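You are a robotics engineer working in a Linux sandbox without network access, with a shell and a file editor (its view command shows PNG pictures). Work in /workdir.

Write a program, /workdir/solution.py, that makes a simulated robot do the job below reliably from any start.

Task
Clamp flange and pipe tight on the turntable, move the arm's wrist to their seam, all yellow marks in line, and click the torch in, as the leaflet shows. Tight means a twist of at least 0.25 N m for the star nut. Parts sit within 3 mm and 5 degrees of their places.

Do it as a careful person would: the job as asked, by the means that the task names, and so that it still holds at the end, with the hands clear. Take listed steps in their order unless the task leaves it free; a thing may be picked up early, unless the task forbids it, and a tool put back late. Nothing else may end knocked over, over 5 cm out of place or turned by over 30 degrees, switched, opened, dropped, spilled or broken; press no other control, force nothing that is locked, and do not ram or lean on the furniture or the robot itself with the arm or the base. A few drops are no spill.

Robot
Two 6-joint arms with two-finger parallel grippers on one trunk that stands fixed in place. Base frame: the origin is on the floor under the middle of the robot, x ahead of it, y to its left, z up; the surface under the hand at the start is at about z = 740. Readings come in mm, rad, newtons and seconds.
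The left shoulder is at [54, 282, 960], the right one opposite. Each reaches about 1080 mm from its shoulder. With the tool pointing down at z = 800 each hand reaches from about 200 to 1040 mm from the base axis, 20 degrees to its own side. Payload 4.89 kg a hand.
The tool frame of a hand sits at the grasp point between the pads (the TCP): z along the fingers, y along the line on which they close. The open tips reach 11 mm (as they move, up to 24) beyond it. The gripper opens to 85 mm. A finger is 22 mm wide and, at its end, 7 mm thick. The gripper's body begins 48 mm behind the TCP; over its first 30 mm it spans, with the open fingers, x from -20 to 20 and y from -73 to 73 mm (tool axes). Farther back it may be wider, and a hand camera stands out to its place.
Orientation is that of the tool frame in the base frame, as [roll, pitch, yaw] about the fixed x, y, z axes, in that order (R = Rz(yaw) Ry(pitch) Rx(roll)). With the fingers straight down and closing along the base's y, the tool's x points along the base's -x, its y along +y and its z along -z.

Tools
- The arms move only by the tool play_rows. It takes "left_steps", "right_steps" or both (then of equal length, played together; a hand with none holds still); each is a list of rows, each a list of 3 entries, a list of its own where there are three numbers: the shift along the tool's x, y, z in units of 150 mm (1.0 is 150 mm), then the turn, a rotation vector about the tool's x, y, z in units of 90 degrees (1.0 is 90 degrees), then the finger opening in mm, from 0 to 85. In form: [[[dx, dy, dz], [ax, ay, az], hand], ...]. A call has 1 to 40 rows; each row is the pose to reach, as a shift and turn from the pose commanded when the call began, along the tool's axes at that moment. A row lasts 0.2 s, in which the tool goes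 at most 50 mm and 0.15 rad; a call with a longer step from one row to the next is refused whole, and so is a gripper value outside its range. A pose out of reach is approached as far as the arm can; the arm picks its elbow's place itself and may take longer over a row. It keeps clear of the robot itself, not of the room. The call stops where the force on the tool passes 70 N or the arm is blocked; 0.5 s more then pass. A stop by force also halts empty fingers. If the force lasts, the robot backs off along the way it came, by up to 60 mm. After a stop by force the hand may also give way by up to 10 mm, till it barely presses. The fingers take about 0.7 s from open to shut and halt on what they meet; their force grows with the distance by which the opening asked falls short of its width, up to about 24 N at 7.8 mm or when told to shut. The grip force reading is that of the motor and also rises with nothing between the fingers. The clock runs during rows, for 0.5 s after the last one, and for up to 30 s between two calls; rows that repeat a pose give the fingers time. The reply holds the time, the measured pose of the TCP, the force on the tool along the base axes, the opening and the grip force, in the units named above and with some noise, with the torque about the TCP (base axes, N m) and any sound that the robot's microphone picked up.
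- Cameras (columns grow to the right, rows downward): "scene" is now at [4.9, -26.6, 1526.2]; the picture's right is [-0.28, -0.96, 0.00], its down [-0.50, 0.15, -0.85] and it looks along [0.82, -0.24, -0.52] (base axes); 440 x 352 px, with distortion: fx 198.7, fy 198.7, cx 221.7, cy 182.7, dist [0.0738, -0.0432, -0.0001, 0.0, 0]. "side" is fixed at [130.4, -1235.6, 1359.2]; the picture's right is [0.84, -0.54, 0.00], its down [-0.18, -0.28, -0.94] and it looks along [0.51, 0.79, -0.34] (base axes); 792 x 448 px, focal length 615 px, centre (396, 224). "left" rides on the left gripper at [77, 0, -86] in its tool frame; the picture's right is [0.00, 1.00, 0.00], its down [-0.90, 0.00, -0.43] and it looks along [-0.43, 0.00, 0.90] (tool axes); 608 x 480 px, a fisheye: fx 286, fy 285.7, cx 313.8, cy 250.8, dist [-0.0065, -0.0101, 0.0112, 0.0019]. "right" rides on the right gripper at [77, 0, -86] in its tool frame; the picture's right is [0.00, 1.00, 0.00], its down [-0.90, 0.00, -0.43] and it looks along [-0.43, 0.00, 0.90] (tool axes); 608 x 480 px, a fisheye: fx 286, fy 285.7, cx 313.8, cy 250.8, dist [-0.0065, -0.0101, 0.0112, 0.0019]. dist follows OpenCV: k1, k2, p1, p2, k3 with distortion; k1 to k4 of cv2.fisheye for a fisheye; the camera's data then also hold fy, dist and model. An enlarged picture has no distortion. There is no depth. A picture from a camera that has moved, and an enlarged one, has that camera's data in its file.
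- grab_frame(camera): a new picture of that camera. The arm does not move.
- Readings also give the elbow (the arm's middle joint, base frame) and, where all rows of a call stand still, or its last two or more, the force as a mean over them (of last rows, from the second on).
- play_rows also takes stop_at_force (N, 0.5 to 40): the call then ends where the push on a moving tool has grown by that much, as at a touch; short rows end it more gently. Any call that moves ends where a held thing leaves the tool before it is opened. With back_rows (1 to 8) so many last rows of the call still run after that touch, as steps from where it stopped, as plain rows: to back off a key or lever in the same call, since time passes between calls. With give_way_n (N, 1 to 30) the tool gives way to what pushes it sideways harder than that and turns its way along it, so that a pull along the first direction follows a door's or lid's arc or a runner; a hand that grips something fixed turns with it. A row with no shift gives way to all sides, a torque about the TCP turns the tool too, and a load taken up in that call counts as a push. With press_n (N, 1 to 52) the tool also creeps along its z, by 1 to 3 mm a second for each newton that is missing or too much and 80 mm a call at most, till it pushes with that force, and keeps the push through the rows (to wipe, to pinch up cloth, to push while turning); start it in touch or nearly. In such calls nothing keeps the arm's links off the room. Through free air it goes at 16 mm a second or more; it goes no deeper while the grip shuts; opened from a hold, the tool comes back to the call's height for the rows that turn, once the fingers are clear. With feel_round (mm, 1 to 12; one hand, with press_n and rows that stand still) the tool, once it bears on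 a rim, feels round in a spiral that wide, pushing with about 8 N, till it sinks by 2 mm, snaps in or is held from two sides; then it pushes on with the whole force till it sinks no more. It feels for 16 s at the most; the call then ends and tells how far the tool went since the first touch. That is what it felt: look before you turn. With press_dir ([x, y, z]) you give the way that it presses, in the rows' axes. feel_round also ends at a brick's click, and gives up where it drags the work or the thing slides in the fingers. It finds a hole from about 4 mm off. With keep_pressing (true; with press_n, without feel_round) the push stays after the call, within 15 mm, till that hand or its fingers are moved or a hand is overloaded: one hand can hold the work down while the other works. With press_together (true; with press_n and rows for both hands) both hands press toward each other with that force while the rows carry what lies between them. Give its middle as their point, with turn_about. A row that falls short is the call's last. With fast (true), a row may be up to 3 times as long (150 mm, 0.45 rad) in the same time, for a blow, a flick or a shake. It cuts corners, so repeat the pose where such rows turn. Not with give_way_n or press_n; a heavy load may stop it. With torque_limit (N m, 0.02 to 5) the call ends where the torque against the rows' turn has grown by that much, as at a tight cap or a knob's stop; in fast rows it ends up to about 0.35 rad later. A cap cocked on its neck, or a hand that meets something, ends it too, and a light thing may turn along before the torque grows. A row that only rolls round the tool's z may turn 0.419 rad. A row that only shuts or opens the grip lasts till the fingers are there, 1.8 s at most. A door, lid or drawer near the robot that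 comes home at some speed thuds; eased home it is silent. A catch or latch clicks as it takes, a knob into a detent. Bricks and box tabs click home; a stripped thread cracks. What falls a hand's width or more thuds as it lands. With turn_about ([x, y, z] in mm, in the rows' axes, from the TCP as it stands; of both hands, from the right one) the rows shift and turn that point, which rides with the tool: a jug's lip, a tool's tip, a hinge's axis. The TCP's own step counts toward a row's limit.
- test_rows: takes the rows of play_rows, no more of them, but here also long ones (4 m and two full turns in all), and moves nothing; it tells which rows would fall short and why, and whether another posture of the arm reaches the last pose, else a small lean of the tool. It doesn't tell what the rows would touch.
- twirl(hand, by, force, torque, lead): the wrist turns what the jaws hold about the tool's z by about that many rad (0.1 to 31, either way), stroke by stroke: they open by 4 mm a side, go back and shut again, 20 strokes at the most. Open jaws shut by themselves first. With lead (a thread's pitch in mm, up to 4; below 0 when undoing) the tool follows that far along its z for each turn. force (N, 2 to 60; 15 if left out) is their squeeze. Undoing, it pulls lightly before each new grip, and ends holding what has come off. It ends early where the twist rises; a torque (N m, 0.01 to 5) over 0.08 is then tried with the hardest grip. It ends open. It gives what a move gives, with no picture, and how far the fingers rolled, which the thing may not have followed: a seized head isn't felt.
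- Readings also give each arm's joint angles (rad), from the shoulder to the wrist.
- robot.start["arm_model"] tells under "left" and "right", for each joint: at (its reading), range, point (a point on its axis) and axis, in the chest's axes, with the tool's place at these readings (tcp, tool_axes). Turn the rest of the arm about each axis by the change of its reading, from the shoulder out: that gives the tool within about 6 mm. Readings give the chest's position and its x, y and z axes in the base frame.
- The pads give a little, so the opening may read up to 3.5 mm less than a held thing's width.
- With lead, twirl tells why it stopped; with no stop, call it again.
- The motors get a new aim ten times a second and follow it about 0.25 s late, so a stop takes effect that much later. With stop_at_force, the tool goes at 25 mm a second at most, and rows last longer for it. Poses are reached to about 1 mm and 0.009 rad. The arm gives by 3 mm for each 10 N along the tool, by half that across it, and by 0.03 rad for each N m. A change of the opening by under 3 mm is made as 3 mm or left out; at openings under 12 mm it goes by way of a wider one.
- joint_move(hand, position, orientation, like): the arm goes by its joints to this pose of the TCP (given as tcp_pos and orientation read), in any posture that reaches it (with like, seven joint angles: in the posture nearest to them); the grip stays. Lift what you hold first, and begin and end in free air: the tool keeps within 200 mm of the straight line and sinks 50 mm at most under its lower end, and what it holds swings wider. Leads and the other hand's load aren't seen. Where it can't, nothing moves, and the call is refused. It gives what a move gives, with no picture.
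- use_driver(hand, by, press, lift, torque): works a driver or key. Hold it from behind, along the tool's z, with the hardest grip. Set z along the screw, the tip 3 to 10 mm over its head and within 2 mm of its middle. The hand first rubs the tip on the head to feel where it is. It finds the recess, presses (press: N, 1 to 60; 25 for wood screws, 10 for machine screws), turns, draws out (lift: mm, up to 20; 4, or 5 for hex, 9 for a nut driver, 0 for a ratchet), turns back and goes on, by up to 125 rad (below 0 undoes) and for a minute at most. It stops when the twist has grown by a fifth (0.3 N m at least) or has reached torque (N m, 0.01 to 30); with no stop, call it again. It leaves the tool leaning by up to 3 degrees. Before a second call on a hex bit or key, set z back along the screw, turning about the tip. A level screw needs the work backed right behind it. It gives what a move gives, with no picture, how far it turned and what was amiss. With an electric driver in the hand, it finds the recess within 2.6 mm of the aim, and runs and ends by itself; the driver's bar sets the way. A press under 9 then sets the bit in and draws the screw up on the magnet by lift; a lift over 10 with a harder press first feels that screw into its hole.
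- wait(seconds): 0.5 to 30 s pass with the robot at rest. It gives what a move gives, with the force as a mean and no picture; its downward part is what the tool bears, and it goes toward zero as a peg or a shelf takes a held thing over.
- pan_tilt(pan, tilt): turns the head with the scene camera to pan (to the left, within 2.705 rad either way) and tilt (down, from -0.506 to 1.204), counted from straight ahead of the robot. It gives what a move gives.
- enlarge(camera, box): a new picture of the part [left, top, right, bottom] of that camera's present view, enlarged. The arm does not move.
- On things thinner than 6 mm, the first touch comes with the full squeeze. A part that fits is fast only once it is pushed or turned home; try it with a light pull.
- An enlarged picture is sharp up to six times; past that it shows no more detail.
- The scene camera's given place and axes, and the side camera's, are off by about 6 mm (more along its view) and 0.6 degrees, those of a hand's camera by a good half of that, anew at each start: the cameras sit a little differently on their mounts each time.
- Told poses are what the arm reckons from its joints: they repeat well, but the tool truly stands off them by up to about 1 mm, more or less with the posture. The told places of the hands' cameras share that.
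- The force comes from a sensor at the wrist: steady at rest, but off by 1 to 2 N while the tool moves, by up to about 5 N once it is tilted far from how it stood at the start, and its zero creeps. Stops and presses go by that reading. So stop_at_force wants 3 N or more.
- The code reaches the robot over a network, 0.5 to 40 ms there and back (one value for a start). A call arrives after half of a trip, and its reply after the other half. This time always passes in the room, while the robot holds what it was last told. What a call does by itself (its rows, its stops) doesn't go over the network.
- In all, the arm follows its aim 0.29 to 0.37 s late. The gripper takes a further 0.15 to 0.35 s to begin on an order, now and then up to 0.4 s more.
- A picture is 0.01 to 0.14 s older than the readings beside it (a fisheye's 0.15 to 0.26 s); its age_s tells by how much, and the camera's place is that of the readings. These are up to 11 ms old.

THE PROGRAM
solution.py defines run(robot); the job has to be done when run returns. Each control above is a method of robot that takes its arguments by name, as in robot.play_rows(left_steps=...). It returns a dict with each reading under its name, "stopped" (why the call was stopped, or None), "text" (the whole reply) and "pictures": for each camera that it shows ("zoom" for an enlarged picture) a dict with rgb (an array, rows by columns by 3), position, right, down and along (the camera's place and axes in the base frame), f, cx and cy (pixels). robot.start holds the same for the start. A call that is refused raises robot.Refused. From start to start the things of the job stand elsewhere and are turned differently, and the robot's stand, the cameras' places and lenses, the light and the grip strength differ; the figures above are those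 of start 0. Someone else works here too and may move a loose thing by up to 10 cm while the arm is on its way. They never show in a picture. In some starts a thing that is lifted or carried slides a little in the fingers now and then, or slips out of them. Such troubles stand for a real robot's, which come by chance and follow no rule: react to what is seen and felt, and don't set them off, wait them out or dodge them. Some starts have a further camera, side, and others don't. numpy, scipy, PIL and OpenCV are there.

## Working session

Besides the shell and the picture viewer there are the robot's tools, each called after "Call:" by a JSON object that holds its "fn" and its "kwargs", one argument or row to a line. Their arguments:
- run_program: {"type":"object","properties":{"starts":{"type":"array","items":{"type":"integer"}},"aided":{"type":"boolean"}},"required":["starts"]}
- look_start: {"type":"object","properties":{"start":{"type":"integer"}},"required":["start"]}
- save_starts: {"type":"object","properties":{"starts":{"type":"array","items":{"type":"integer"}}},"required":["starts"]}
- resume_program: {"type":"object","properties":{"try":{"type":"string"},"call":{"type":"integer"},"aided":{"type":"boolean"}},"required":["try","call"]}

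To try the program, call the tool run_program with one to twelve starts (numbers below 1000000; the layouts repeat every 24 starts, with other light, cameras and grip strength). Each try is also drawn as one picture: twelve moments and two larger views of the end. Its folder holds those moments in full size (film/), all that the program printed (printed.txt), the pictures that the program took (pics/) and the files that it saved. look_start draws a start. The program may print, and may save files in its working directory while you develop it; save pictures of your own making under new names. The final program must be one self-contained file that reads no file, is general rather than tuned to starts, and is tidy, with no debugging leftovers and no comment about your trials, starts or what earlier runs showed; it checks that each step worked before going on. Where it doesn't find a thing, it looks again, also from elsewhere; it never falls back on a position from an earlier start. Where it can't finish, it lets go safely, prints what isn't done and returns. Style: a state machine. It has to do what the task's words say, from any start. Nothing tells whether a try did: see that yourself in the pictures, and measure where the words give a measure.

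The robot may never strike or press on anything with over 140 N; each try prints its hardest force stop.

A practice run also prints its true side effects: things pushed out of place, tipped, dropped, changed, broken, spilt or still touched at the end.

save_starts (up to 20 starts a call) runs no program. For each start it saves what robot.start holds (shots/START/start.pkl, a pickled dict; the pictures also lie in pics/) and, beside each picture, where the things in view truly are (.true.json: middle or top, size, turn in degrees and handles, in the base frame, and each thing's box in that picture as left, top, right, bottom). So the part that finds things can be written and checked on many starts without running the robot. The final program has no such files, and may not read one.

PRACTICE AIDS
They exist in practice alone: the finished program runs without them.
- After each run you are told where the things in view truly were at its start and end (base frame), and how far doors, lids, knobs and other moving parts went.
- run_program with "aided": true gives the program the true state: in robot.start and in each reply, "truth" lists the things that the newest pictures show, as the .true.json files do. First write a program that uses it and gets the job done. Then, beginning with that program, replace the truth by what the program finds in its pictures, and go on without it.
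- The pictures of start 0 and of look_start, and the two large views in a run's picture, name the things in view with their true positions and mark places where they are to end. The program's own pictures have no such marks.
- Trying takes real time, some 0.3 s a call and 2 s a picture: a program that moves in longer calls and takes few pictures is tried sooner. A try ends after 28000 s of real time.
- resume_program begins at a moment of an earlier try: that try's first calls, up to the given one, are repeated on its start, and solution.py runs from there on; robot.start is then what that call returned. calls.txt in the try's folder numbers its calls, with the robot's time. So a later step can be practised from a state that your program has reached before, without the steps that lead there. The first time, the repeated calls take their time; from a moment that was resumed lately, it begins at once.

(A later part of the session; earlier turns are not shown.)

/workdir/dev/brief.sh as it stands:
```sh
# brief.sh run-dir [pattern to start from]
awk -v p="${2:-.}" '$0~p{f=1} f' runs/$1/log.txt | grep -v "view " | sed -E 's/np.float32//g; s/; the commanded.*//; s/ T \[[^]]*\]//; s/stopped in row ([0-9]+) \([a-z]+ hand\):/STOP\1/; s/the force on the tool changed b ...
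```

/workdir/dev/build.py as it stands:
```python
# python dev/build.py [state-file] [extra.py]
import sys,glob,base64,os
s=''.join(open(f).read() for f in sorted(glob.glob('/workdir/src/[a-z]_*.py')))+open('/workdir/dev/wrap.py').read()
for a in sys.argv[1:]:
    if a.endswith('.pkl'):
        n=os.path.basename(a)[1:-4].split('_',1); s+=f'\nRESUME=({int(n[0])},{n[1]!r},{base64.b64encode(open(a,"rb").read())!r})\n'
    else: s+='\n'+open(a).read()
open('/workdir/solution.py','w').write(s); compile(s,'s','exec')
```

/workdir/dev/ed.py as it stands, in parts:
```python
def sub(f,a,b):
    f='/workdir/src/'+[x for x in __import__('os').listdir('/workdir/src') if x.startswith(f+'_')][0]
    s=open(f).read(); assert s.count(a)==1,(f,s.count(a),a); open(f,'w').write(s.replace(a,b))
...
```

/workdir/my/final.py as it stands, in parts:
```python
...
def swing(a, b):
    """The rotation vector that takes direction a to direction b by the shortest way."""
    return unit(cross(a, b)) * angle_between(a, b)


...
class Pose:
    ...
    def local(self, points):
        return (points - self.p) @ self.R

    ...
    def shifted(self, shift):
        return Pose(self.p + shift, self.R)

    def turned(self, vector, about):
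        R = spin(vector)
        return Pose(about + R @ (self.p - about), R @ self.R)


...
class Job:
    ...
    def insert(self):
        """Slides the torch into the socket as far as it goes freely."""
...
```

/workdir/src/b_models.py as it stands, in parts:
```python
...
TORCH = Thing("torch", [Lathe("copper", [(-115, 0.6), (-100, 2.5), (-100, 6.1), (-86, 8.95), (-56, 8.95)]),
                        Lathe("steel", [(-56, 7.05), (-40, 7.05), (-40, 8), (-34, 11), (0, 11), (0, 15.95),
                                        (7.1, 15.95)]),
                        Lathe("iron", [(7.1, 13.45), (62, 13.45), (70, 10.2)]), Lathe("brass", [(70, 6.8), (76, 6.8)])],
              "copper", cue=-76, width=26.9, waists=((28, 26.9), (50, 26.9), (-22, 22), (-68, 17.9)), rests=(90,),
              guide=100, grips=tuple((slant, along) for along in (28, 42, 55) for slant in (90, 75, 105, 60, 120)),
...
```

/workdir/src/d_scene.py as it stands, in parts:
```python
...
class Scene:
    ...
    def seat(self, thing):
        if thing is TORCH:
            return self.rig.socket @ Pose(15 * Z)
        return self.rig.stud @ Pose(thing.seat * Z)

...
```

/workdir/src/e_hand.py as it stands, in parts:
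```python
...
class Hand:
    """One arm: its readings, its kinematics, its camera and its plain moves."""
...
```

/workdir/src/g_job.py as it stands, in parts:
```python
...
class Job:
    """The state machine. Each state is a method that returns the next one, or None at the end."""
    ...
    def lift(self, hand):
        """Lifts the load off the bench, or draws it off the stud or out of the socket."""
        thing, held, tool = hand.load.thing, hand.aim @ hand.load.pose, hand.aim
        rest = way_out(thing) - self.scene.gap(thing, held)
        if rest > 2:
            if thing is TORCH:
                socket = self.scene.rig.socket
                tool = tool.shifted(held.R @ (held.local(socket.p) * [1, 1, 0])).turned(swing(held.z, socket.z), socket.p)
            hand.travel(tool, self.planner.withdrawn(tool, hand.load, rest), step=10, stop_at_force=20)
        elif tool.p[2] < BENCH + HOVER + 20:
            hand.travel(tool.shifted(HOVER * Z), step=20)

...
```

```bash
cd /workdir && cat src/f_planning.py
```

```text
# ---------------------------------------------------------------------------- planning

HOVER = 60.0            # how far above a grasp the hand stops to look
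PAD_DEPTH = 14.0        # how far the finger tips go past the middle of what they grip
ABOVE_STUD = 18.0
TORCH_OUT = 130.0       # how far out of its seat the torch is lined up

# What a grasp is allowed: the fingers' spare opening, the room round the hand, and the range of the tips' depth.
ROOMY = [(22, 14, (PAD_DEPTH, 8)), (22, 7, (PAD_DEPTH, 6)), (14, 4, (PAD_DEPTH, 3))]
CRAMPED = [(10, 1.5, (7, 3))]


@dataclass
class Grasp:
    hand: Hand
    pose: Pose              # of the tool
    load: Load
    opening: int            # of the fingers on their way in and out


def gripping(frame, slant, along, width, depth=PAD_DEPTH):
    """The tool's pose for a grip across the frame's z axis, slanted against it about the frame's y."""
    R = frame.R @ turn(Y, -slant) @ DOWN
    return Pose(frame.at(along * Z) + (depth - tip_reach(width)) * R[:, 2], R)


def straddles(tool, opening, width, thing, pose):
    """Whether the fingers come down past the thing and shut to that width without meeting the rest of it."""
    def gap(opening, rise):
        hand = tool.shifted(rise * Z)
        return min(clearance(pose.at(thing.points), placed(fingers(round(opening)), hand), 3),
                   clearance(hand.at(hand_cloud(round(opening))), thing.body(pose), 3))

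    return gap(width + 4, 0) > 0 and all(gap(opening, rise) > 2.5 for rise in (0, 10, 20, 35))


def tilt_of(thing, pose):
    """The one of its rests in which the thing is."""
    return min(thing.rests, key=lambda tilt: abs(tilt - angle_between(pose.z, Z)))


def way_out(thing):
    """How far out of its seat the thing is clear of what it slides onto or into."""
    return TORCH_OUT if thing is TORCH else STUD_TOP + ABOVE_STUD - thing.seat


class Planner:
    """Chooses grasps, places and routes that the arms reach and that keep clear of the scene."""

    def __init__(self, scene, right, left):
        self.scene, self.right, self.left = scene, right, left

    def obstacles(self, without=None):
        return self.scene.visible(without) + placed([BENCH_TOP, *BENCH_BACK], self.scene.rig.base)

    @staticmethod
    def room(hand, pose, opening, obstacles, load=None):
        """How far the arm stays from the obstacles at that pose; minus infinity if it can't take it."""
        links = hand.links(pose)
        if links is None:
            return -np.inf
        room = min(clearance(pose.at(hand_cloud(round(opening))), obstacles),
                   clearance(links, obstacles, LINK_RADIUS + 30) - LINK_RADIUS)
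        return min(room, clearance((pose @ load.pose).at(load.thing.points), obstacles)) if load else room

    def room_from_above(self, hand, pose, opening, without):
        """The least room on the way straight up from the pose into the open, floors aside."""
        obstacles = [item for item in self.obstacles(without) if item[0] not in FLOORS]
        least = np.inf
        for rise in np.arange(0, 240, 30):
            room = self.room(hand, pose.shifted(rise * Z), opening, obstacles)
            least = min(least, room)
            if room < 0 or room > 22 and rise >= HOVER:
                break
        return least

    def above_floors(self, hand, pose, openings):
        """Whether the arm stays clear of the bench and what is flat on it, at all these openings."""
        floors, links = [item for item in self.obstacles() if item[0] in FLOORS], hand.links(pose)
        tips = np.vstack([cloud(placed(fingers(round(opening))[1::3], pose)) for opening in openings])
        return (clearance(tips, floors, 3) > 1.7 and clearance(cloud(placed(HOUSING, pose)), floors) > 6
                and links is not None and links[:, 2].min() > BENCH + LINK_RADIUS + 15)

    # routes

    @staticmethod
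    def exits(hand, pose):
        """The pose, and poses above it: drawn back or leaned, if that is needed to be within reach."""
        back, roll = unit((hand.shoulder - pose.p) * [1, 1, 0]), np.clip(hand.roll(pose), 1 - MOST_ROLL, MOST_ROLL - 1)
        poses = [pose]
        for height in (h for h in (110, 170, 240, 300, 360, 420) if BENCH + h > pose.p[2]):
            for shift, lean in ((0, 3), (10, 0)):
                ways = (hand.rolled(on_bench(pose.p + k * shift * back, height),
                                    turn(cross(Z, back), k * lean) @ pose.z, roll) for k in range(20))
                way = next((way for way in ways if hand.reaches(way.shifted(6 * Z))), None)
                if way and not np.array_equal(way.p, poses[-1].p):
                    poses.append(way)
        return poses

    def detours(self, hand, start, goal):
        """Ways from the start to the goal: over the top, and round the front."""
        for up, down in itertools.product(self.exits(hand, start), self.exits(hand, goal)):
            middle = hand.rolled((up.p + down.p) / 2, unit(up.z + down.z), (hand.roll(up) + hand.roll(down)) / 2)
            front = middle.shifted((self.scene.rig.base.p[0] - 320 - middle.p[0]) * X)
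            yield [start, up, down, goal]
            yield [start, up, front, down, goal]

    def route(self, hand, goal):
        """The poses by which the hand gets to the goal, turning or drawing back first if it is boxed in."""
        start, obstacles = hand.aim, self.obstacles()

        def room(pose):
            return self.room(hand, pose, max(hand.opening, hand.grip), obstacles, hand.load)

        def free(pose, margin):
            """Close to or straight above an end of the route, what room that end has will do."""
            for end, end_room in ends:
                if length(pose.p - end.p) < 45 or length((pose.p - end.p)[:2]) < 25:
                    margin = min(margin, end_room - 1, max(end_room / 2, 3))
            return room(pose) >= margin

        @functools.lru_cache(maxsize=None)
        def passable(a, b, margin):
            return all(free(pose, margin) for pose in hand.between(a, b, 15))

        ends = [(start, room(start)), (goal, room(goal))]
        for first in (start, start.turned(-55 * Z, start.p), start.turned(55 * Z, start.p), start.shifted(-120 * X)):
            routes = [list(dict.fromkeys([start, *way])) for way in self.detours(hand, first, goal)]
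            routes.sort(key=lambda way: sum(30 + length(b.p - a.p) for a, b in zip(way, way[1:])))
            for margin, way in itertools.product((22, 12, 6), routes):
                legs = list(zip(way, way[1:]))
                if all(passable(a, b, margin) for a, b in legs[:1] + legs[::-1]):
                    return way[1:] or [goal]
        raise Mishap(f"there is no free way for the {hand.side} hand")

    # grasps

    def grasps(self, hand, thing, pose, grips, allowances=ROOMY):
        """The grasps by which the hand can take the thing where it is, the easiest first.

        Each of the grips is a slant, a place along the thing's axis and the thing's width there.
        """
        frames = [(about_axis(pose, bearing), 0) for bearing in range(0, 360, 15)]
        if tilt_of(thing, pose) % 180:
            level = unit(cross(Z, pose.z))
            pose = Pose(pose.p, np.array([cross(level, pose.z), level, pose.z]).T)
            ends = [pose, pose.turned(180 * Z, pose.at(thing.middle))] if thing in REVERSIBLE else [pose]
            frames = [(about_axis(end, side + lean), 6 * abs(lean))
                      for end in ends for side in (0, 180) for lean in (0, 8, -8, 16, -16)]
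        options = []
        for (rank, grip), (frame, penalty) in itertools.product(enumerate(grips), frames):
            tool = gripping(frame, *grip)
            if tool.z[2] < -0.4 and hand.reaches(tool):
                cost = 25 * rank + penalty + 0.2 * abs(hand.roll(tool)) + 0.1 * angle_of(hand.aim.R.T @ tool.R)
                options.append((cost, frame, grip))
        options.sort(key=lambda option: option[0])
        for spare, margin, depths in allowances:
            for _, frame, (slant, along, width) in options:
                opening, most_depth = min(round(width + spare), 85), depths[0]
                if abs(slant) < 70 and thing is not TORCH:
                    rise = along - 2 - 11 * abs(np.sin(np.radians(slant)))
                    most_depth = min(most_depth, rise / np.cos(np.radians(slant)))
                tools = (gripping(frame, slant, along, width, d) for d in np.arange(most_depth, depths[1] - 0.1, -1))
                tool = next((tool for tool in tools if self.above_floors(hand, tool, (width, opening))
                             and straddles(tool, opening, width, thing, frame)), None)
                if tool and self.room_from_above(hand, tool, opening, thing) > margin:
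                    yield Grasp(hand, tool, Load(thing, tool.inverse() @ frame, width), opening)

    def final_grasp(self, thing, pose):
        """A grasp in which the right hand can fit the thing, or None."""
        if tilt_of(thing, pose) != thing.rests[0]:
            return None
        grasps = self.grasps(self.right, thing, pose, [(*grip, thing.width) for grip in thing.grips])
        return next((grasp for grasp in itertools.islice(grasps, 30) if self.delivery(grasp.load)), None)

    def turning_grasps(self, thing, pose, tilt, allowances=ROOMY):
        """Grasps, by either hand, that take the thing from where it is and suit a turn to that tilt."""
        now = tilt_of(thing, pose)
        if now == 0:
            grips = [(*grip, thing.width) for grip in (*thing.grips, *((k, thing.grips[0][1]) for k in (0, 25, 38)))]
        else:
            leans = {slant: max(abs(slant - now), abs(slant - tilt)) for slant in range(0, 181, 15)}
            grips = [(sign * slant, *waist) for waist in thing.waists for slant in sorted(leans, key=leans.get)
                     for sign in (1, -1) if leans[slant] < 70]
        for hand in (self.right, self.left):
            yield from itertools.islice(self.grasps(hand, thing, pose, grips, allowances), 6)

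    def leads_on(self, thing, pose):
        """Whether the thing can be fitted from that pose, or else be turned closer to upright."""
        if nearer := [tilt for tilt in thing.rests if tilt < tilt_of(thing, pose)]:
            return any(any(self.turning_grasps(thing, pose, tilt)) for tilt in nearer)
        return bool(self.final_grasp(thing, pose))

    def transfer(self, thing):
        """A grasp, and a place to set the thing down at, that bring it closer to being fitted."""
        pose = self.scene.loose[thing]
        tilts = [tilt for tilt in thing.rests if tilt <= tilt_of(thing, pose)]
        for allowances, tilt in itertools.product((ROOMY, CRAMPED), tilts):
            for grasp in self.turning_grasps(thing, pose, tilt, allowances):
                if place := self.placement(grasp.hand, grasp.load, tilt, pose.p):
                    return grasp, place
        raise Mishap(f"neither hand can take the {thing.name} where it is")

    def placement(self, hand, load, tilt, near):
        """The tool's pose at which the load rests at that tilt on a free spot of the bench, or None."""
        thing, base = load.thing, self.scene.rig.base
        obstacles = [item for item in self.obstacles(thing) if item[0] is not BENCH_TOP]
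        spots = [base.at([x, y, 0]) for x in range(-280, 0, 35) for y in range(-330, 560, 35)]
        spots = [spot for spot in spots if 500 < length((spot - self.right.shoulder)[:2]) < 880]
        spots.sort(key=lambda spot: length(spot - near))
        for margin, spot in itertools.product((42, 25), spots):
            if clearance(spot[None] + 10 * Z, obstacles, 200) < margin + thing.width / 2:
                continue
            options = []
            for yaw, bearing in itertools.product(range(0, 360, 30), range(0, 360, 8) if tilt % 180 else (0,)):
                pose = thing.resting(spot, tilt, yaw, bearing)
                pose = pose.shifted((spot - pose.at(thing.middle)) * [1, 1, 0])
                tool = pose @ load.pose.inverse()
                if tool.z[2] < -0.35 and abs(tool.y[2]) < 0.1 and hand.reaches(tool):
                    options.append((abs(hand.roll(tool)), pose, tool))
            opening = min(load.width + 18, 85)
            for _, pose, tool in sorted(options, key=lambda option: option[0]):
                if (self.rests_freely(thing, pose, obstacles, margin)
                        and self.above_floors(hand, tool.shifted(2 * Z), (load.width, opening))
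                        and self.room_from_above(hand, tool, opening, thing) > 12
                        and straddles(tool, opening, load.width, thing, pose) and self.leads_on(thing, pose)):
                    return tool
        return None

    def rests_freely(self, thing, pose, obstacles, margin):
        points = pose.at(thing.points)
        inside = BENCH_TOP.low[:2] + 35 < self.scene.rig.base.local(points)[:, :2]
        return inside.all() and clearance(points, obstacles, margin) >= margin

    # fitting

    def withdrawn(self, seated, load, distance):
        """The tool's pose at which the load is that far out of its seat."""
        tool = seated.shifted(distance * self.scene.seat(load.thing).z)
        return self.right.eased(tool, (tool @ load.pose).p) if load.thing is NUT else tool

    def delivery(self, load):
        """The tool's pose at which the load is seated, and how far short of it the hand has to stop."""
        thing, hand = load.thing, self.right
        seat, out = self.scene.seat(thing), way_out(thing)
        near = [TURNTABLE, SOCKET] + [shape for part in self.scene.fitted for shape in part.shapes]
        obstacles = [item for item in self.obstacles(thing) if item[0] not in near]
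        tools = [about_axis(seat, bearing) @ load.pose.inverse() for bearing in range(0, 360, 10)]
        if thing is TORCH:
            tools.sort(key=lambda tool: angle_between(tool.z, self.scene.rig.base.R @ [0.75, -0.3, -0.6]))
        else:
            tools.sort(key=lambda tool: abs(hand.roll(tool)))
        stud_top = self.scene.rig.stud.at(ring(5, STUD_TOP, 8)[0])
        for tool in tools[:20]:
            poses = [self.withdrawn(tool, load, k * out) for k in (1, 0, 0.3, 0.6)]
            poses += [tool.shifted(-HOVER * tool.z)] * (thing is TORCH)
            if tool.z[2] < -0.25 and all(
                    self.room(hand, pose, min(load.width + 16, 85), obstacles) > 8 for pose in poses):
                blocked = (rise for rise in np.arange(out, -0.5, -1) if clearance(
                    stud_top, placed(fingers(round(load.width)), tool.shifted(rise * seat.z))) < 2.5)
                short = next(blocked, -1) + 1
                if thing is TORCH or short < max(thing.guide - thing.seat - 8, 1):
                    return tool, short
        return None

    def knob_path(self, joint):
        """The tool's pose as a function of the joint's angle, for a grasp that suits the whole turn."""
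        rig, hand = self.scene.rig, self.right
        angles = np.linspace(rig.angles[joint.index], joint.goal, 7)
        rigs = [rig.bent(joint, angle) for angle in angles]
        others = rig.fixed() + self.scene.stack() + self.scene.clutter()

        def room(bent, tool):
            arm = [item for item in self.scene.arm(bent) if item[0] not in (joint.knob, HANDLE_STEM)]
            return self.room(hand, tool, joint.width + 22, others + arm)

        options = []
        for slant, bearing in itertools.product(range(-120, 121, 10), range(0, 360, 15)):
            grip = gripping(Pose(R=turn(Z, bearing)), slant, joint.grip, joint.width)
            tools = [bent.knobs[joint.index] @ grip for bent in rigs[::3]]
            if all(tool.z[2] < -0.55 for tool in tools):
                cost = sum(angle_between(tool.z, -Z) + 0.1 * abs(hand.roll(tool)) for tool in tools)
                options.append((cost, grip))
        options.sort(key=lambda option: option[0])
        for margin, (_, grip) in itertools.product((14, 9, 5), options):
            tools = [bent.knobs[joint.index] @ grip for bent in rigs]
            poses = list(zip(rigs, tools)) + [(rigs[k], tools[k].shifted(-HOVER * tools[k].z)) for k in (0, -1)]
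            rolls = [hand.roll(tool) for tool in tools]
            if np.abs(np.diff(rolls)).max() < 90 and all(
                    room(bent, tool) > margin and hand.reaches(tool, spare=6) for bent, tool in poses):
                return lambda angle: rig.bent(joint, angle).knobs[joint.index] @ grip
        raise Mishap(f"the {joint.name}'s knob is out of reach")

    def press_pose(self):
        """The tool's pose at which the shut fingers bear on the top of the torch's collar.

        That spot is right above the wrist's axis, so a push straight down turns no joint.
        """
        socket, hand = self.scene.rig.socket, self.right
        ahead = unit(-socket.z * [1, 1, 0])
        edge = socket.p + COLLAR_TOP @ np.array([ahead, Z])
        obstacles = [item for item in self.obstacles(TORCH) if item[0] is not SOCKET]
        for side in (-1, 1):
            R = np.array([side * ahead, side * cross(ahead, Z), -Z]).T
            tool = Pose(edge + 11 * ahead + tip_reach(0) * Z + 3.5 * R[:, 1], R)
            if all(self.room(hand, tool.shifted(rise * Z), 0, obstacles) > 6 for rise in (0, 30)):
                return tool
        raise Mishap("the torch's collar is out of reach")
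```

```bash
cd /workdir && cat dev/ed.py && python - <<'E'
import sys; sys.path.insert(0,'dev')
from ed import *
sub('g','''                socket = self.scene.rig.socket
                tool = tool.shifted(held.R @ (held.local(socket.p) * [1, 1, 0])).turned(swing(held.z, socket.z), socket.p)
''','''                socket = self.scene.rig.socket
                centred = tool.shifted(held.R @ (held.local(socket.p) * [1, 1, 0]))
                tool = centred.turned(swing(held.z, socket.z), socket.p)
''')
E
python dev/build.py && python dev/final.py my/final_check.py
```

```text
def sub(f,a,b):
    f='/workdir/src/'+[x for x in __import__('os').listdir('/workdir/src') if x.startswith(f+'_')][0]
    s=open(f).read(); assert s.count(a)==1,(f,s.count(a),a); open(f,'w').write(s.replace(a,b))
def swap(f,start,end,new):
    f='/workdir/src/'+[x for x in __import__('os').listdir('/workdir/src') if x.startswith(f+'_')][0]
    s=open(f).read(); assert s.count(start)==1,(f,s.count(start),start); a=s.index(start); b=s.index(end,a) if end else len(s); open(f,'w').write(s[:a]+new+s[b:])
used once __matmul__ 67
unused in edges {'eye'}
1813 lines
```

Call:
{"fn": "run_program", "kwargs": {
  "starts": [121]
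}}

```text
start 121: the program ran to its end; ended at 596 s after 257 calls; force stops 0; side effects: none; picture: runs/034_start121/film.png
truly, at the start (base frame, mm): copper mandrel middle [844.0, 55.0, 758.0], turned 43.0 degrees; steel flange middle [728.0, 75.0, 746.0], turned 124.0 degrees; pipe stub middle [939.0, 47.0, 765.0], turned 107.0 degrees; brass clamp washer middle [722.0, 191.0, 745.0], turned 83.0 degrees; star nut middle [872.0, 166.0, 755.0], turned -170.0 degrees; teaching torch middle [908.0, -583.0, 756.0], turned -143.0 degrees; forearm middle [788.0, -352.0, 910.0], turned to 45.0 degrees (shut 15.0, open 120.0); wrist middle [743.0, -412.0, 901.0], turned to 0.0 degrees (shut 0.0, open 60.0); upper arm middle [856.0, -340.0, 945.0], turned to 90.0 degrees (shut -15.0, open 105.0)
truly, at the end (base frame, mm): copper mandrel middle [820.0, -130.0, 825.0], turned 34.0 degrees; steel flange middle [820.0, -130.0, 821.0], turned 113.0 degrees; pipe stub middle [819.0, -130.0, 852.0], turned 58.0 degrees; brass clamp washer middle [820.0, -130.0, 882.0], turned 63.0 degrees; star nut middle [820.0, -130.0, 902.0], turned 143.0 degrees; teaching torch middle [821.0, -217.0, 897.0], turned 142.0 degrees
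truly, parts that move: forearm turns from 15 (shut) to 120 (open) degrees: 45 at the start, 44.8 to 90.4 on the way, 90 at the end; wrist turns from 0 (shut) to 60 (open) degrees: 0 at the start, 0 to 45.5 on the way, 45.4 at the end; upper arm turns from -15 (shut) to 105 (open) degrees: 90 at the start, -0.4 to 90.2 on the way, -0.3 at the end
Trouble: the mandrel slipped out
Trouble: the flange slipped out
end: attempts {'mandrel': 4, 'flange': 4, 'star nut': 2, 'torch': 2}
```

```bash
cd /workdir && sh dev/brief.sh 033_start121 "== insert" | head -70; ls runs/033_start121/ | grep ^s | tail -30; sed -n 1,3p runs/033_start121/calls.txt
```

```text
== insert torch call 207
208  517.2 r [ 807.6 -352.9  303.8] z [0.74, -0.62, -0.25] q6 49 F [ 1.8  0.6 -1.4] op 26.4 
209  518.2 r [ 807.7 -352.9  303.4] z [0.74, -0.62, -0.26] q6 50 F [ 2.   1.1 -1.4] op 26.4 
load torch [1.23, 1.21, 1.18, 0.91, 0.89, 0.6, 0.64] moved [-0.1 -0.4 -0.2] [ 0.1 -0.7  0.4] mate [0. 0. 0.]
211  520.6 r [ 808.9 -348.3  299.8] z [0.75, -0.61, -0.26] q6 50 F [ 1.9  0.6 -0.9] op 26.4 
212  523.2 r [ 808.3 -310.4  261.1] z [0.75, -0.61, -0.26] q6 52 F [1.2 0.9 1.6] op 0.0 heard: click STOP12 the held thing left the tool
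>> Trouble: the torch slipped out
== recover torch call 212
213  524.6 r [ 808.2 -310.3  261.1] z [0.75, -0.61, -0.26] q6 52 F [1.7 0.8 1.8] op 19.9 
214  526.9 r [ 778.8 -286.3  272. ] z [0.75, -0.61, -0.26] q6 54 F [2.2 0.7 1.5] op 19.9 
== check_seat torch call 214
215  531.2 r [ 819.7 -231.   264.9] z [0.33, 0.09, -0.94] q6 0 F [-0.2  1.4 -0.2] op 85.1 
216  532.2 r [ 819.7 -230.9  265.2] z [0.33, 0.09, -0.94] q6 0 F [-0.2  1.4  0. ] op 85.1 
at seat torch 0.5 [-0.2 -0.2 45.3] [-0.004, -0.714, 0.7]
joints [-0.2 90.1 55.8] [ 0.  -0.7  0.1] 0.51 0.52
joints [-0.4 90.2 60.4] [ 0.  -0.7 -0. ] 0.63 1.25
219  536.7 r [ 709.  -320.8  300. ] z [0.43, 0.01, -0.9] q6 -3 F [-0.7  1.8  0.1] op 85.1 
220  537.7 r [ 709.2 -320.3  299.9] z [0.42, 0.0, -0.91] q6 -3 F [-0.2  1.6  0.5] op 85.1 
joints [-0.7 90.1 52. ] [ 0.  -0.3  0. ] 0.52 0.41
joints [-0.5 90.3 60.4] [ 0.  -0.3  0.1] 0.69 1.15
== next_step torch call 221
== turn_joint wrist call 221
222  543.5 r [ 800.9 -297.2  176.4] z [0.29, 0.6, -0.75] q6 -89 F [-14.5 -11.6  17.9] op 38.0 heard: click
223  544.4 r [ 800.4 -296.9  176. ] z [0.29, 0.6, -0.75] q6 -89 F [-13.7 -12.1  17.6] op 38.4 
>> Trouble: the right hand didn't get through: it fell short
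== recover wrist call 223
224  545.8 r [ 800.4 -297.3  174. ] z [0.29, 0.6, -0.74] q6 -89 F [-13.7 -11.8  14.7] op 58.7 
225  548.0 r [ 792.3 -315.3  196.1] z [0.24, 0.61, -0.75] q6 -93 F [-0.5  0.7 -1. ] op 58.3 
226  549.0 r [ 792.4 -315.1  196. ] z [0.24, 0.61, -0.75] q6 -93 F [-0.5  0.6 -1.1] op 58.3 heard: click
joints [-4.1 88.7 60.5] [ 0.2 -0.3  0.4] 0.29 0.17
joints [-14.5 105.1  58.4] [ 0.2 -0.3  0.3] 0.41 1.22
228  554.9 r [ 709.2 -320.6  299.8] z [0.43, -0.0, -0.9] q6 -3 F [ 0.5  0.8 -0.1] op 85.1 
229  555.9 r [ 709.2 -320.4  299.8] z [0.43, -0.0, -0.9] q6 -3 F [0.3 1.  0.1] op 85.1 
joints [-4.5 93.9 58.2] [0.  0.  0.2] 0.18 0.27
joints [104.8  27.    0. ] [ 0. -0.  0.] 0.31 0.0
231  558.9 r [ 779.7 -320.1  300. ] z [0.42, -0.0, -0.91] q6 -3 F [0.2 1.1 0.1] op 85.1 
232  559.9 r [ 779.4 -320.1  300.2] z [0.43, -0.0, -0.9] q6 -3 F [0.2 1.2 0.4] op 85.1 
joints [-2.1 90.5 59.8] [0.1 0.1 0.1] 0.22 0.18
joints [107.  15.   0.] [0.  0.  0.1] 0.47 0.0
234  562.8 r [ 709.6 -400.   300. ] z [0.42, 0.0, -0.91] q6 -11 F [1.  1.2 0.8] op 85.1 
235  563.9 r [ 709.7 -399.9  299.8] z [0.42, -0.0, -0.91] q6 -11 F [1.  1.1 0.7] op 85.1 
joints [-4.7 90.9 63.3] [0.  0.  0.1] 0.25 0.09
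joints [105.4  66.    0. ] [-0.   0.1 -0. ] 0.38 0.0
237  566.7 r [ 779.4 -400.2  299.7] z [0.42, 0.0, -0.91] q6 -10 F [-0.3  1.1  0.5] op 85.1 
238  567.7 r [ 779.3 -400.6  299.4] z [0.42, 0.0, -0.91] q6 -10 F [-0.2  1.   0.2] op 85.1 
joints [-0.2 91.  59.5] [-0. -0. -0.] 0.27 0.16
joints [104.1  48.    0. ] [-0.1  0.1 -0. ] 0.31 0.0
240  571.4 r [ 709.1 -159.4  300. ] z [0.42, -0.0, -0.91] q6 12 F [-0.1  1.2  0.2] op 85.1 
241  572.4 r [ 709.3 -159.9  300.1] z [0.42, 0.0, -0.91] q6 12 F [-0.3  1.   0.1] op 85.1 
joints [-1.2 95.1 58.4] [-0.   0.1 -0.1] 0.23 0.62
joints [-15.3 105.4  60.3] [-0.1 -0.4  0.1] 0.68 1.27
== next_step wrist call 242
== turn_joint wrist call 242
243  577.6 r [ 803.3 -279.8  158.1] z [0.66, 0.41, -0.63] q6 -55 F [-0.7  0.8 -0.1] op 38.0 
244  578.6 r [ 803.4 -280.   157.9] z [0.67, 0.4, -0.63] q6 -55 F [-0.7  1.1  0.1] op 38.0 
joints [-15.5 105.6  60.2] [-0.  -0.1  0.1] 0.66 1.36
joints [-15.5 105.6  60.2] [-0.  -0.1  0.1] 0.66 1.36
246  582.6 r [ 803.4 -280.   157.9] z [0.67, 0.4, -0.63] q6 -55 F [-0.7  1.1  0.1] op 38.0 
247  585.0 r [ 825.9 -266.2  137.2] z [0.67, 0.4, -0.63] q6 -54 F [-0.8  1.4 -1.3] op 37.6 STOP5 
>> Trouble: the fingers met something on their way to the wrist's knob
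== recover wrist call 247
248  586.2 r [ 825.5 -266.3  137.3] z [0.67, 0.4, -0.63] q6 -54 F [-1.   1.4 -1.1] op 57.6 
249  588.4 r [ 798.9 -283.1  162.1] z [0.67, 0.4, -0.63] q6 -55 F [ 0.1  0.7 -0.5] op 57.6 
250  589.5 r [ 799.  -283.1  162.5] z [0.67, 0.4, -0.63] q6 -55 F [ 0.3  0.9 -0.4] op 57.6 
joints [-15.4 105.9  60.2] [-0.  -0.   0.3] 0.66 1.36
joints [-15.4 105.9  60.2] [-0.  -0.1  0.3] 0.66 1.35
== next_step wrist call 251
== turn_joint wrist call 251
252  593.9 r [ 803.4 -280.6  158.2] z [0.67, 0.4, -0.63] q6 -55 F [-0.2  1.2  0. ] op 37.6 
253  594.9 r [ 803.4 -280.6  158.3] z [0.67, 0.4, -0.63] q6 -55 F [-0.4  1.1 -0.2] op 37.6 
s251_turn_joint.pkl
s256_recover.pkl
s260_next_step.pkl
s260_turn_joint.pkl
s265_recover.pkl
s269_next_step.pkl
s269_turn_joint.pkl
s274_recover.pkl
s278_next_step.pkl
s278_turn_joint.pkl
s283_recover.pkl
s287_next_step.pkl
s287_turn_joint.pkl
s292_recover.pkl
s296_next_step.pkl
s296_turn_joint.pkl
s301_recover.pkl
s305_next_step.pkl
s305_turn_joint.pkl
s310_recover.pkl
s314_next_step.pkl
s314_turn_joint.pkl
s319_recover.pkl
s323_next_step.pkl
s323_turn_joint.pkl
s328_recover.pkl
s332_next_step.pkl
s332_turn_joint.pkl
s337_finish.pkl
solution.py
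1 1.7 s play_rows
2 3.5 s play_rows
3 4.5 s wait
```

```bash
cd /workdir && sh dev/brief.sh 034_start121 "== insert" | head -70; ls runs/034_start121/ | grep ^s | tail -12
```

```text
== insert torch call 232
233  541.6 r [ 808.1 -352.8  305.4] z [0.74, -0.62, -0.26] q6 50 F [ 2.3  0.6 -1. ] op 26.4 
234  542.6 r [ 808.3 -352.7  305.7] z [0.74, -0.62, -0.25] q6 50 F [ 2.   0.5 -1.2] op 26.4 
load torch [1.17, 1.14, 1.15, 0.63, 0.9, 0.54, 0.67] moved [ 0.1 -0.3 -0.2] [ 0.  -0.3  0.1] mate [0. 0. 0.]
236  544.9 r [ 808.7 -348.8  302.1] z [0.74, -0.62, -0.26] q6 50 F [ 1.9  0.8 -0.2] op 26.4 
237  550.5 r [ 808.8 -261.3  215.7] z [0.74, -0.62, -0.26] q6 55 F [ 2.5 -2.4  2. ] op 26.4 
insert: gap 1.228363909494068
238  551.8 r [ 808.8 -260.6  214.5] z [0.74, -0.62, -0.26] q6 55 F [ 1.9 -0.1  2. ] op 42.8 
239  553.0 r [ 764.2 -224.4  230.3] z [0.75, -0.61, -0.26] q6 59 F [2.6 1.1 2.1] op 42.8 
== check_seat torch call 239
240  554.0 r [ 763.8 -224.1  230.2] z [0.75, -0.61, -0.26] q6 59 F [2.2 1.  2.4] op 42.8 
joints [-0.5 91.2 46. ] [ 0.  -0.2 -0.1] 0.63 1.18
joints [-0.5 91.2 45.9] [ 0.  -0.2 -0.1] 0.63 1.18
at seat torch 1.38 [-0.4  0.6  1. ] [-0.008, -0.71, 0.705]
== next_step torch call 242
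== click_in torch call 242
243  565.2 r [ 811.8 -217.7  242.1] z [0.1, -0.08, -0.99] q6 -71 F [-0.1  0.4  0.2] op 0.0 
244  566.6 r [ 816.8 -217.7  242.7] z [-0.0, 0.0, -1.0] q6 -85 F [-0.1  0.6 -0.2] op 0.0 
245  569.8 r [ 816.6 -217.8  211.6] z [-0.0, -0.0, -1.0] q6 -85 F [-0.6  0.4  1.2] op 0.0 STOP12 
246  571.5 r [ 816.7 -217.4  211. ] z [0.01, -0.0, -1.0] q6 -85 F [-1.2 -0.3 17.2] op 0.0 
247  573.1 r [ 816.8 -216.9  210.7] z [0.02, -0.0, -1.0] q6 -85 F [-2.   0.  26.9] op 0.0 heard: snap
248  574.9 r [ 817.1 -217.2  245.6] z [0.0, 0.0, -1.0] q6 -85 F [-0.8  0.8 -0.1] op 0.0 
== check_seat torch call 248
249  575.9 r [ 817.1 -217.2  245.4] z [0.0, 0.0, -1.0] q6 -85 F [-0.5  1.  -0.1] op 0.0 
joints [-0.4 90.3 45.3] [-0.  -0.1 -0.1] 0.64 0.0
joints [-0.4 90.3 45.3] [-0.  -0.1 -0.1] 0.64 0.0
251  583.5 r [ 709.2 -320.2  299.3] z [0.42, 0.0, -0.91] q6 -3 F [0.3 0.6 0.6] op 85.1 
252  584.5 r [ 709.3 -320.1  299.5] z [0.42, -0.0, -0.91] q6 -3 F [0.3 0.5 0.6] op 85.1 
joints [-0.6 90.3 45.5] [ 0.  -0.2  0. ] 0.78 1.39
joints [-0.6 90.3 45.5] [ 0.  -0.2  0. ] 0.78 1.39
254  590.6 r [ 819.2 -232.1  265.5] z [0.33, 0.08, -0.94] q6 0 F [-0.9  0.7 -0.1] op 85.1 
255  591.6 r [ 819.2 -232.   265.6] z [0.33, 0.08, -0.94] q6 0 F [-0.8  0.7 -0.2] op 85.1 
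at seat torch 1.28 [-0.6 -0.1  0.5] [-0.007, -0.712, 0.702]
== next_step torch call 256
== finish torch call 256
257  595.8 r [ 499.7 -449.4  380. ] z [0.0, -0.0, -1.0] q6 0 F [-0.5  1.6 -0.2] op 85.1 
s212_turn_joint.pkl
s225_approach.pkl
s225_next_step.pkl
s229_pick.pkl
s232_insert.pkl
s239_check_seat.pkl
s242_click_in.pkl
s242_next_step.pkl
s248_check_seat.pkl
s256_finish.pkl
s256_next_step.pkl
solution.py
```

```bash
cd /workdir && printf 'Hand.slipped_at=None; Job.arm_in_doubt=False\n' > dev/old.py && python dev/build.py dev/old.py runs/033_start121/s207_insert.pkl && sed -n 205,213p runs/033_start121/calls.txt
```

```text
205 507.6 s play_rows
206 509.7 s play_rows
207 511.1 s play_rows
208 517.2 s play_rows
209 518.2 s wait
210 518.2 s enlarge
211 520.6 s play_rows
212 523.2 s play_rows
213 524.6 s play_rows
```

Call:
{"fn": "resume_program", "kwargs": {
  "try": "runs/033_start121",
  "call": 207
}}

```text
start 121: the program ran to its end; ended at 573 s after 26 calls; force stops 0; side effects: none; picture: runs/035_start121/film.png
truly, at the start (base frame, mm): copper mandrel middle [844.0, 55.0, 758.0], turned 43.0 degrees; steel flange middle [728.0, 75.0, 746.0], turned 124.0 degrees; pipe stub middle [939.0, 47.0, 765.0], turned 107.0 degrees; brass clamp washer middle [722.0, 191.0, 745.0], turned 83.0 degrees; star nut middle [872.0, 166.0, 755.0], turned -170.0 degrees; teaching torch middle [908.0, -583.0, 756.0], turned -143.0 degrees; forearm middle [788.0, -352.0, 910.0], turned to 45.0 degrees (shut 15.0, open 120.0); wrist middle [743.0, -412.0, 901.0], turned to 0.0 degrees (shut 0.0, open 60.0); upper arm middle [856.0, -340.0, 945.0], turned to 90.0 degrees (shut -15.0, open 105.0)
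truly, at the end (base frame, mm): copper mandrel middle [820.0, -130.0, 825.0], turned 32.0 degrees; steel flange middle [820.0, -130.0, 821.0], turned 110.0 degrees; pipe stub middle [820.0, -130.0, 852.0], turned 57.0 degrees; brass clamp washer middle [820.0, -130.0, 882.0], turned 63.0 degrees; star nut middle [820.0, -130.0, 902.0], turned 143.0 degrees; teaching torch middle [820.0, -218.0, 897.0], turned 140.0 degrees
truly, parts that move: forearm turns from 15 (shut) to 120 (open) degrees: 45 at the start, 44.6 to 90.5 on the way, 90.2 at the end; wrist turns from 0 (shut) to 60 (open) degrees: 0 at the start, 0 to 45.8 on the way, 45.2 at the end; upper arm turns from -15 (shut) to 105 (open) degrees: 90 at the start, -0.2 to 90.2 on the way, -0 at the end
end: attempts {'flange': 3, 'star nut': 2, 'torch': 2}
```

```bash
cd /workdir && cat > dev/old212.py <<'E'
Hand.slipped_at=None; Job.arm_in_doubt=False
_rec=Job.recover
def recover(self):
    if CALLS[0]==212:
        s=self.scene.seat(TORCH); self.right.slipped_at=s.shifted(66*s.z)
    return _rec(self)
Job.recover=recover
E
python dev/build.py dev/old212.py runs/033_start121/s212_recover.pkl
```

```text
(no output)
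```

Call:
{"fn": "resume_program", "kwargs": {
  "try": "runs/033_start121",
  "call": 212
}}

```text
start 121: the program ran to its end; ended at 617 s after 46 calls; force stops 0; side effects: none; picture: runs/036_start121/film.png
truly, at the start (base frame, mm): copper mandrel middle [844.0, 55.0, 758.0], turned 43.0 degrees; steel flange middle [728.0, 75.0, 746.0], turned 124.0 degrees; pipe stub middle [939.0, 47.0, 765.0], turned 107.0 degrees; brass clamp washer middle [722.0, 191.0, 745.0], turned 83.0 degrees; star nut middle [872.0, 166.0, 755.0], turned -170.0 degrees; teaching torch middle [908.0, -583.0, 756.0], turned -143.0 degrees; forearm middle [788.0, -352.0, 910.0], turned to 45.0 degrees (shut 15.0, open 120.0); wrist middle [743.0, -412.0, 901.0], turned to 0.0 degrees (shut 0.0, open 60.0); upper arm middle [856.0, -340.0, 945.0], turned to 90.0 degrees (shut -15.0, open 105.0)
truly, at the end (base frame, mm): copper mandrel middle [820.0, -130.0, 825.0], turned 32.0 degrees; steel flange middle [820.0, -130.0, 821.0], turned 110.0 degrees; pipe stub middle [820.0, -130.0, 852.0], turned 57.0 degrees; brass clamp washer middle [820.0, -130.0, 882.0], turned 63.0 degrees; star nut middle [820.0, -130.0, 902.0], turned 143.0 degrees; teaching torch middle [820.0, -217.0, 897.0], turned 73.0 degrees
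truly, parts that move: forearm turns from 15 (shut) to 120 (open) degrees: 45 at the start, 45 to 90.2 on the way, 90.2 at the end; wrist turns from 0 (shut) to 60 (open) degrees: 0 at the start, 0 to 45.4 on the way, 45.4 at the end; upper arm turns from -15 (shut) to 105 (open) degrees: 90 at the start, -0.5 to 90 on the way, -0.2 at the end
end: attempts {'flange': 3, 'star nut': 2, 'torch': 5}
```

```bash
cd /workdir && sh dev/brief.sh 036_start121 | head -90
```

```text
== recover torch call 212
213  525.5 r [ 764.3 -404.5  187.1] z [0.6, -0.3, -0.74] q6 5 F [0.4 1.  0.5] op 19.9 
214  527.7 r [ 739.6 -393.2  216.4] z [0.6, -0.3, -0.74] q6 6 F [ 0.7  1.1 -0.2] op 19.9 
== check_seat torch call 214
215  528.8 r [ 739.8 -393.3  216.5] z [0.6, -0.3, -0.74] q6 6 F [ 0.7  1.  -0.1] op 19.9 
joints [-0.8 90.6 45.2] [ 0.  -0.1  0.1] 0.64 1.29
joints [-0.8 90.6 45.2] [ 0.  -0.1  0.1] 0.65 1.29
217  534.8 r [ 819.5 -231.3  265.2] z [0.33, 0.08, -0.94] q6 0 F [-0.2  1.2  0.2] op 85.1 
218  535.8 r [ 819.5 -231.4  265. ] z [0.33, 0.08, -0.94] q6 0 F [-0.2  1.   0.2] op 85.1 
at seat torch 0.4 [ 0.1  0.1 75.2] [0.001, -0.709, 0.705]
at seat torch 0.62 [-2.7  6.2 -2.6] [0.013, -0.996, 0.084]
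== next_step torch call 219
== find torch call 219
220  541.0 r [ 639.7 -460.8  389.6] z [0.34, 0.0, -0.94] q6 -19 F [-0.3  1.   0.4] op 85.1 
221  542.0 r [ 639.7 -460.5  389.8] z [0.34, -0.0, -0.94] q6 -19 F [-0.4  1.1  0.4] op 85.1 
identify torch [1.43] [ 883.3 -447.7  756. ] [ 1.  -0.1 -0. ]
== next_step torch call 223
== approach torch call 223
224  547.6 r [ 910.4 -453.    88.3] z [0.01, 0.14, -0.99] q6 -8 F [-0.2  0.9  0.4] op 49.2 
225  548.6 r [ 910.3 -453.2   88.2] z [0.01, 0.14, -0.99] q6 -8 F [-0.2  0.7 -0.1] op 49.2 
identify torch [1.43] [ 883.3 -448.5  755.1] [ 1.  -0.1 -0. ]
227  550.9 r [ 924.2 -454.4   88. ] z [0.0, 0.14, -0.99] q6 -8 F [-0.6  0.7 -0.1] op 49.2 
228  551.9 r [ 924.5 -454.7   87.8] z [0.0, 0.14, -0.99] q6 -8 F [-0.6  0.7  0. ] op 49.2 
identify torch [1.42] [ 883.5 -448.2  755.1] [ 1.  -0.1 -0. ]
230  554.3 r [ 924.5 -454.7   87.8] z [0.0, 0.14, -0.99] q6 -8 F [-0.6  0.6  0.2] op 49.2 
== pick torch call 230
231  557.3 r [ 924.5 -455.    28.1] z [0.0, 0.14, -0.99] q6 -8 F [-0.6  0.7 -0.3] op 49.2 
232  559.4 r [ 924.5 -454.9   28. ] z [0.0, 0.14, -0.99] q6 -8 F [-0.6  0.9 -0.1] op 26.8 
233  560.8 r [ 924.9 -455.2   87.6] z [0.0, 0.14, -0.99] q6 -8 F [-0.7  0.5 -2.8] op 26.8 
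== insert torch call 233
234  566.0 r [ 808.  -347.   297.4] z [0.76, -0.45, -0.46] q6 56 F [ 1.3  1.5 -1.6] op 26.8 
235  567.0 r [ 808.1 -347.3  297.2] z [0.76, -0.45, -0.46] q6 56 F [ 1.8  1.3 -1.6] op 26.8 
load torch [1.32, 1.29, 1.29, 0.94, 0.77, 0.77, 0.69] moved [ 0.  -0.6 -0.3] [-0.  -0.3  0.7] mate [0. 0. 0.]
237  569.2 r [ 809.4 -342.2  294.3] z [0.76, -0.46, -0.47] q6 56 F [ 2.   0.9 -0.6] op 26.8 
238  574.9 r [ 810.3 -255.1  207.2] z [0.76, -0.46, -0.46] q6 61 F [ 1.8 -1.5  1.8] op 26.8 
insert: gap 1.1909830002272612
239  576.5 r [ 809.7 -254.1  206.3] z [0.76, -0.46, -0.46] q6 62 F [ 1.7 -0.7  2. ] op 42.8 
240  577.8 r [ 764.2 -227.6  233.5] z [0.76, -0.46, -0.46] q6 64 F [1.3 1.  1.4] op 42.8 
== check_seat torch call 240
241  578.8 r [ 764.3 -227.6  233.8] z [0.76, -0.46, -0.46] q6 64 F [1.  1.2 1.3] op 42.8 
joints [-0.  89.8 45.2] [-0.  -0.1 -0. ] 0.59 1.24
joints [-0.  89.8 45.2] [-0.  -0.1 -0. ] 0.59 1.24
at seat torch 1.3 [-0.3  0.4  1.4] [-0.006, -0.709, 0.706]
== next_step torch call 243
== click_in torch call 243
244  588.7 r [ 813.8 -217.8  242.3] z [0.04, -0.02, -1.0] q6 -79 F [ 0.2  0.6 -0.5] op 0.0 
245  589.6 r [ 816.2 -217.6  242.5] z [-0.0, 0.0, -1.0] q6 -85 F [-1.  -0.1 -0.3] op 0.0 
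246  592.8 r [ 816.1 -217.8  211.5] z [-0.0, 0.0, -1.0] q6 -85 F [0.  0.4 1. ] op 0.0 STOP12 
247  594.4 r [ 816.7 -217.6  211.1] z [0.01, -0.01, -1.0] q6 -84 F [-2.3  0.2 17.9] op 0.0 
248  596.1 r [ 816.8 -216.8  210.4] z [0.01, -0.01, -1.0] q6 -84 F [-2.   0.4 26.9] op 0.0 heard: snap
249  597.9 r [ 816.4 -218.1  245.6] z [-0.0, 0.0, -1.0] q6 -85 F [-0.1  0.9 -0.1] op 0.0 
== check_seat torch call 249
250  598.9 r [ 816.5 -218.1  245.6] z [-0.0, 0.0, -1.0] q6 -85 F [-0.1  0.9  0. ] op 0.0 
joints [-0.5 90.6 45.3] [-0.  -0.3 -0. ] 0.64 0.0
joints [-0.5 90.6 45.3] [-0.  -0.3 -0. ] 0.64 0.0
252  606.5 r [ 709.1 -320.3  299.7] z [0.42, -0.0, -0.91] q6 -3 F [0.1 1.5 0.3] op 84.7 
253  607.5 r [ 709.3 -320.1  299.7] z [0.42, -0.01, -0.91] q6 -3 F [0.4 1.3 0.3] op 84.7 
joints [-0.6 90.6 45.5] [ 0.  -0.2  0.2] 0.74 1.35
joints [-0.6 90.6 45.5] [ 0.  -0.2  0.2] 0.74 1.35
255  612.9 r [ 819.6 -230.8  264.6] z [0.33, 0.08, -0.94] q6 0 F [-0.6  0.4  0.6] op 84.7 
256  613.9 r [ 819.7 -230.8  264.4] z [0.33, 0.08, -0.94] q6 0 F [-0.5  0.5  0.2] op 84.7 
at seat torch 1.29 [-0.6  0.2  1. ] [-0.006, -0.711, 0.703]
== next_step torch call 257
== finish torch call 257
258  617.1 r [ 499.6 -449.2  378.8] z [0.01, -0.0, -1.0] q6 0 F [0.4 0.6 0.5] op 84.7 
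```

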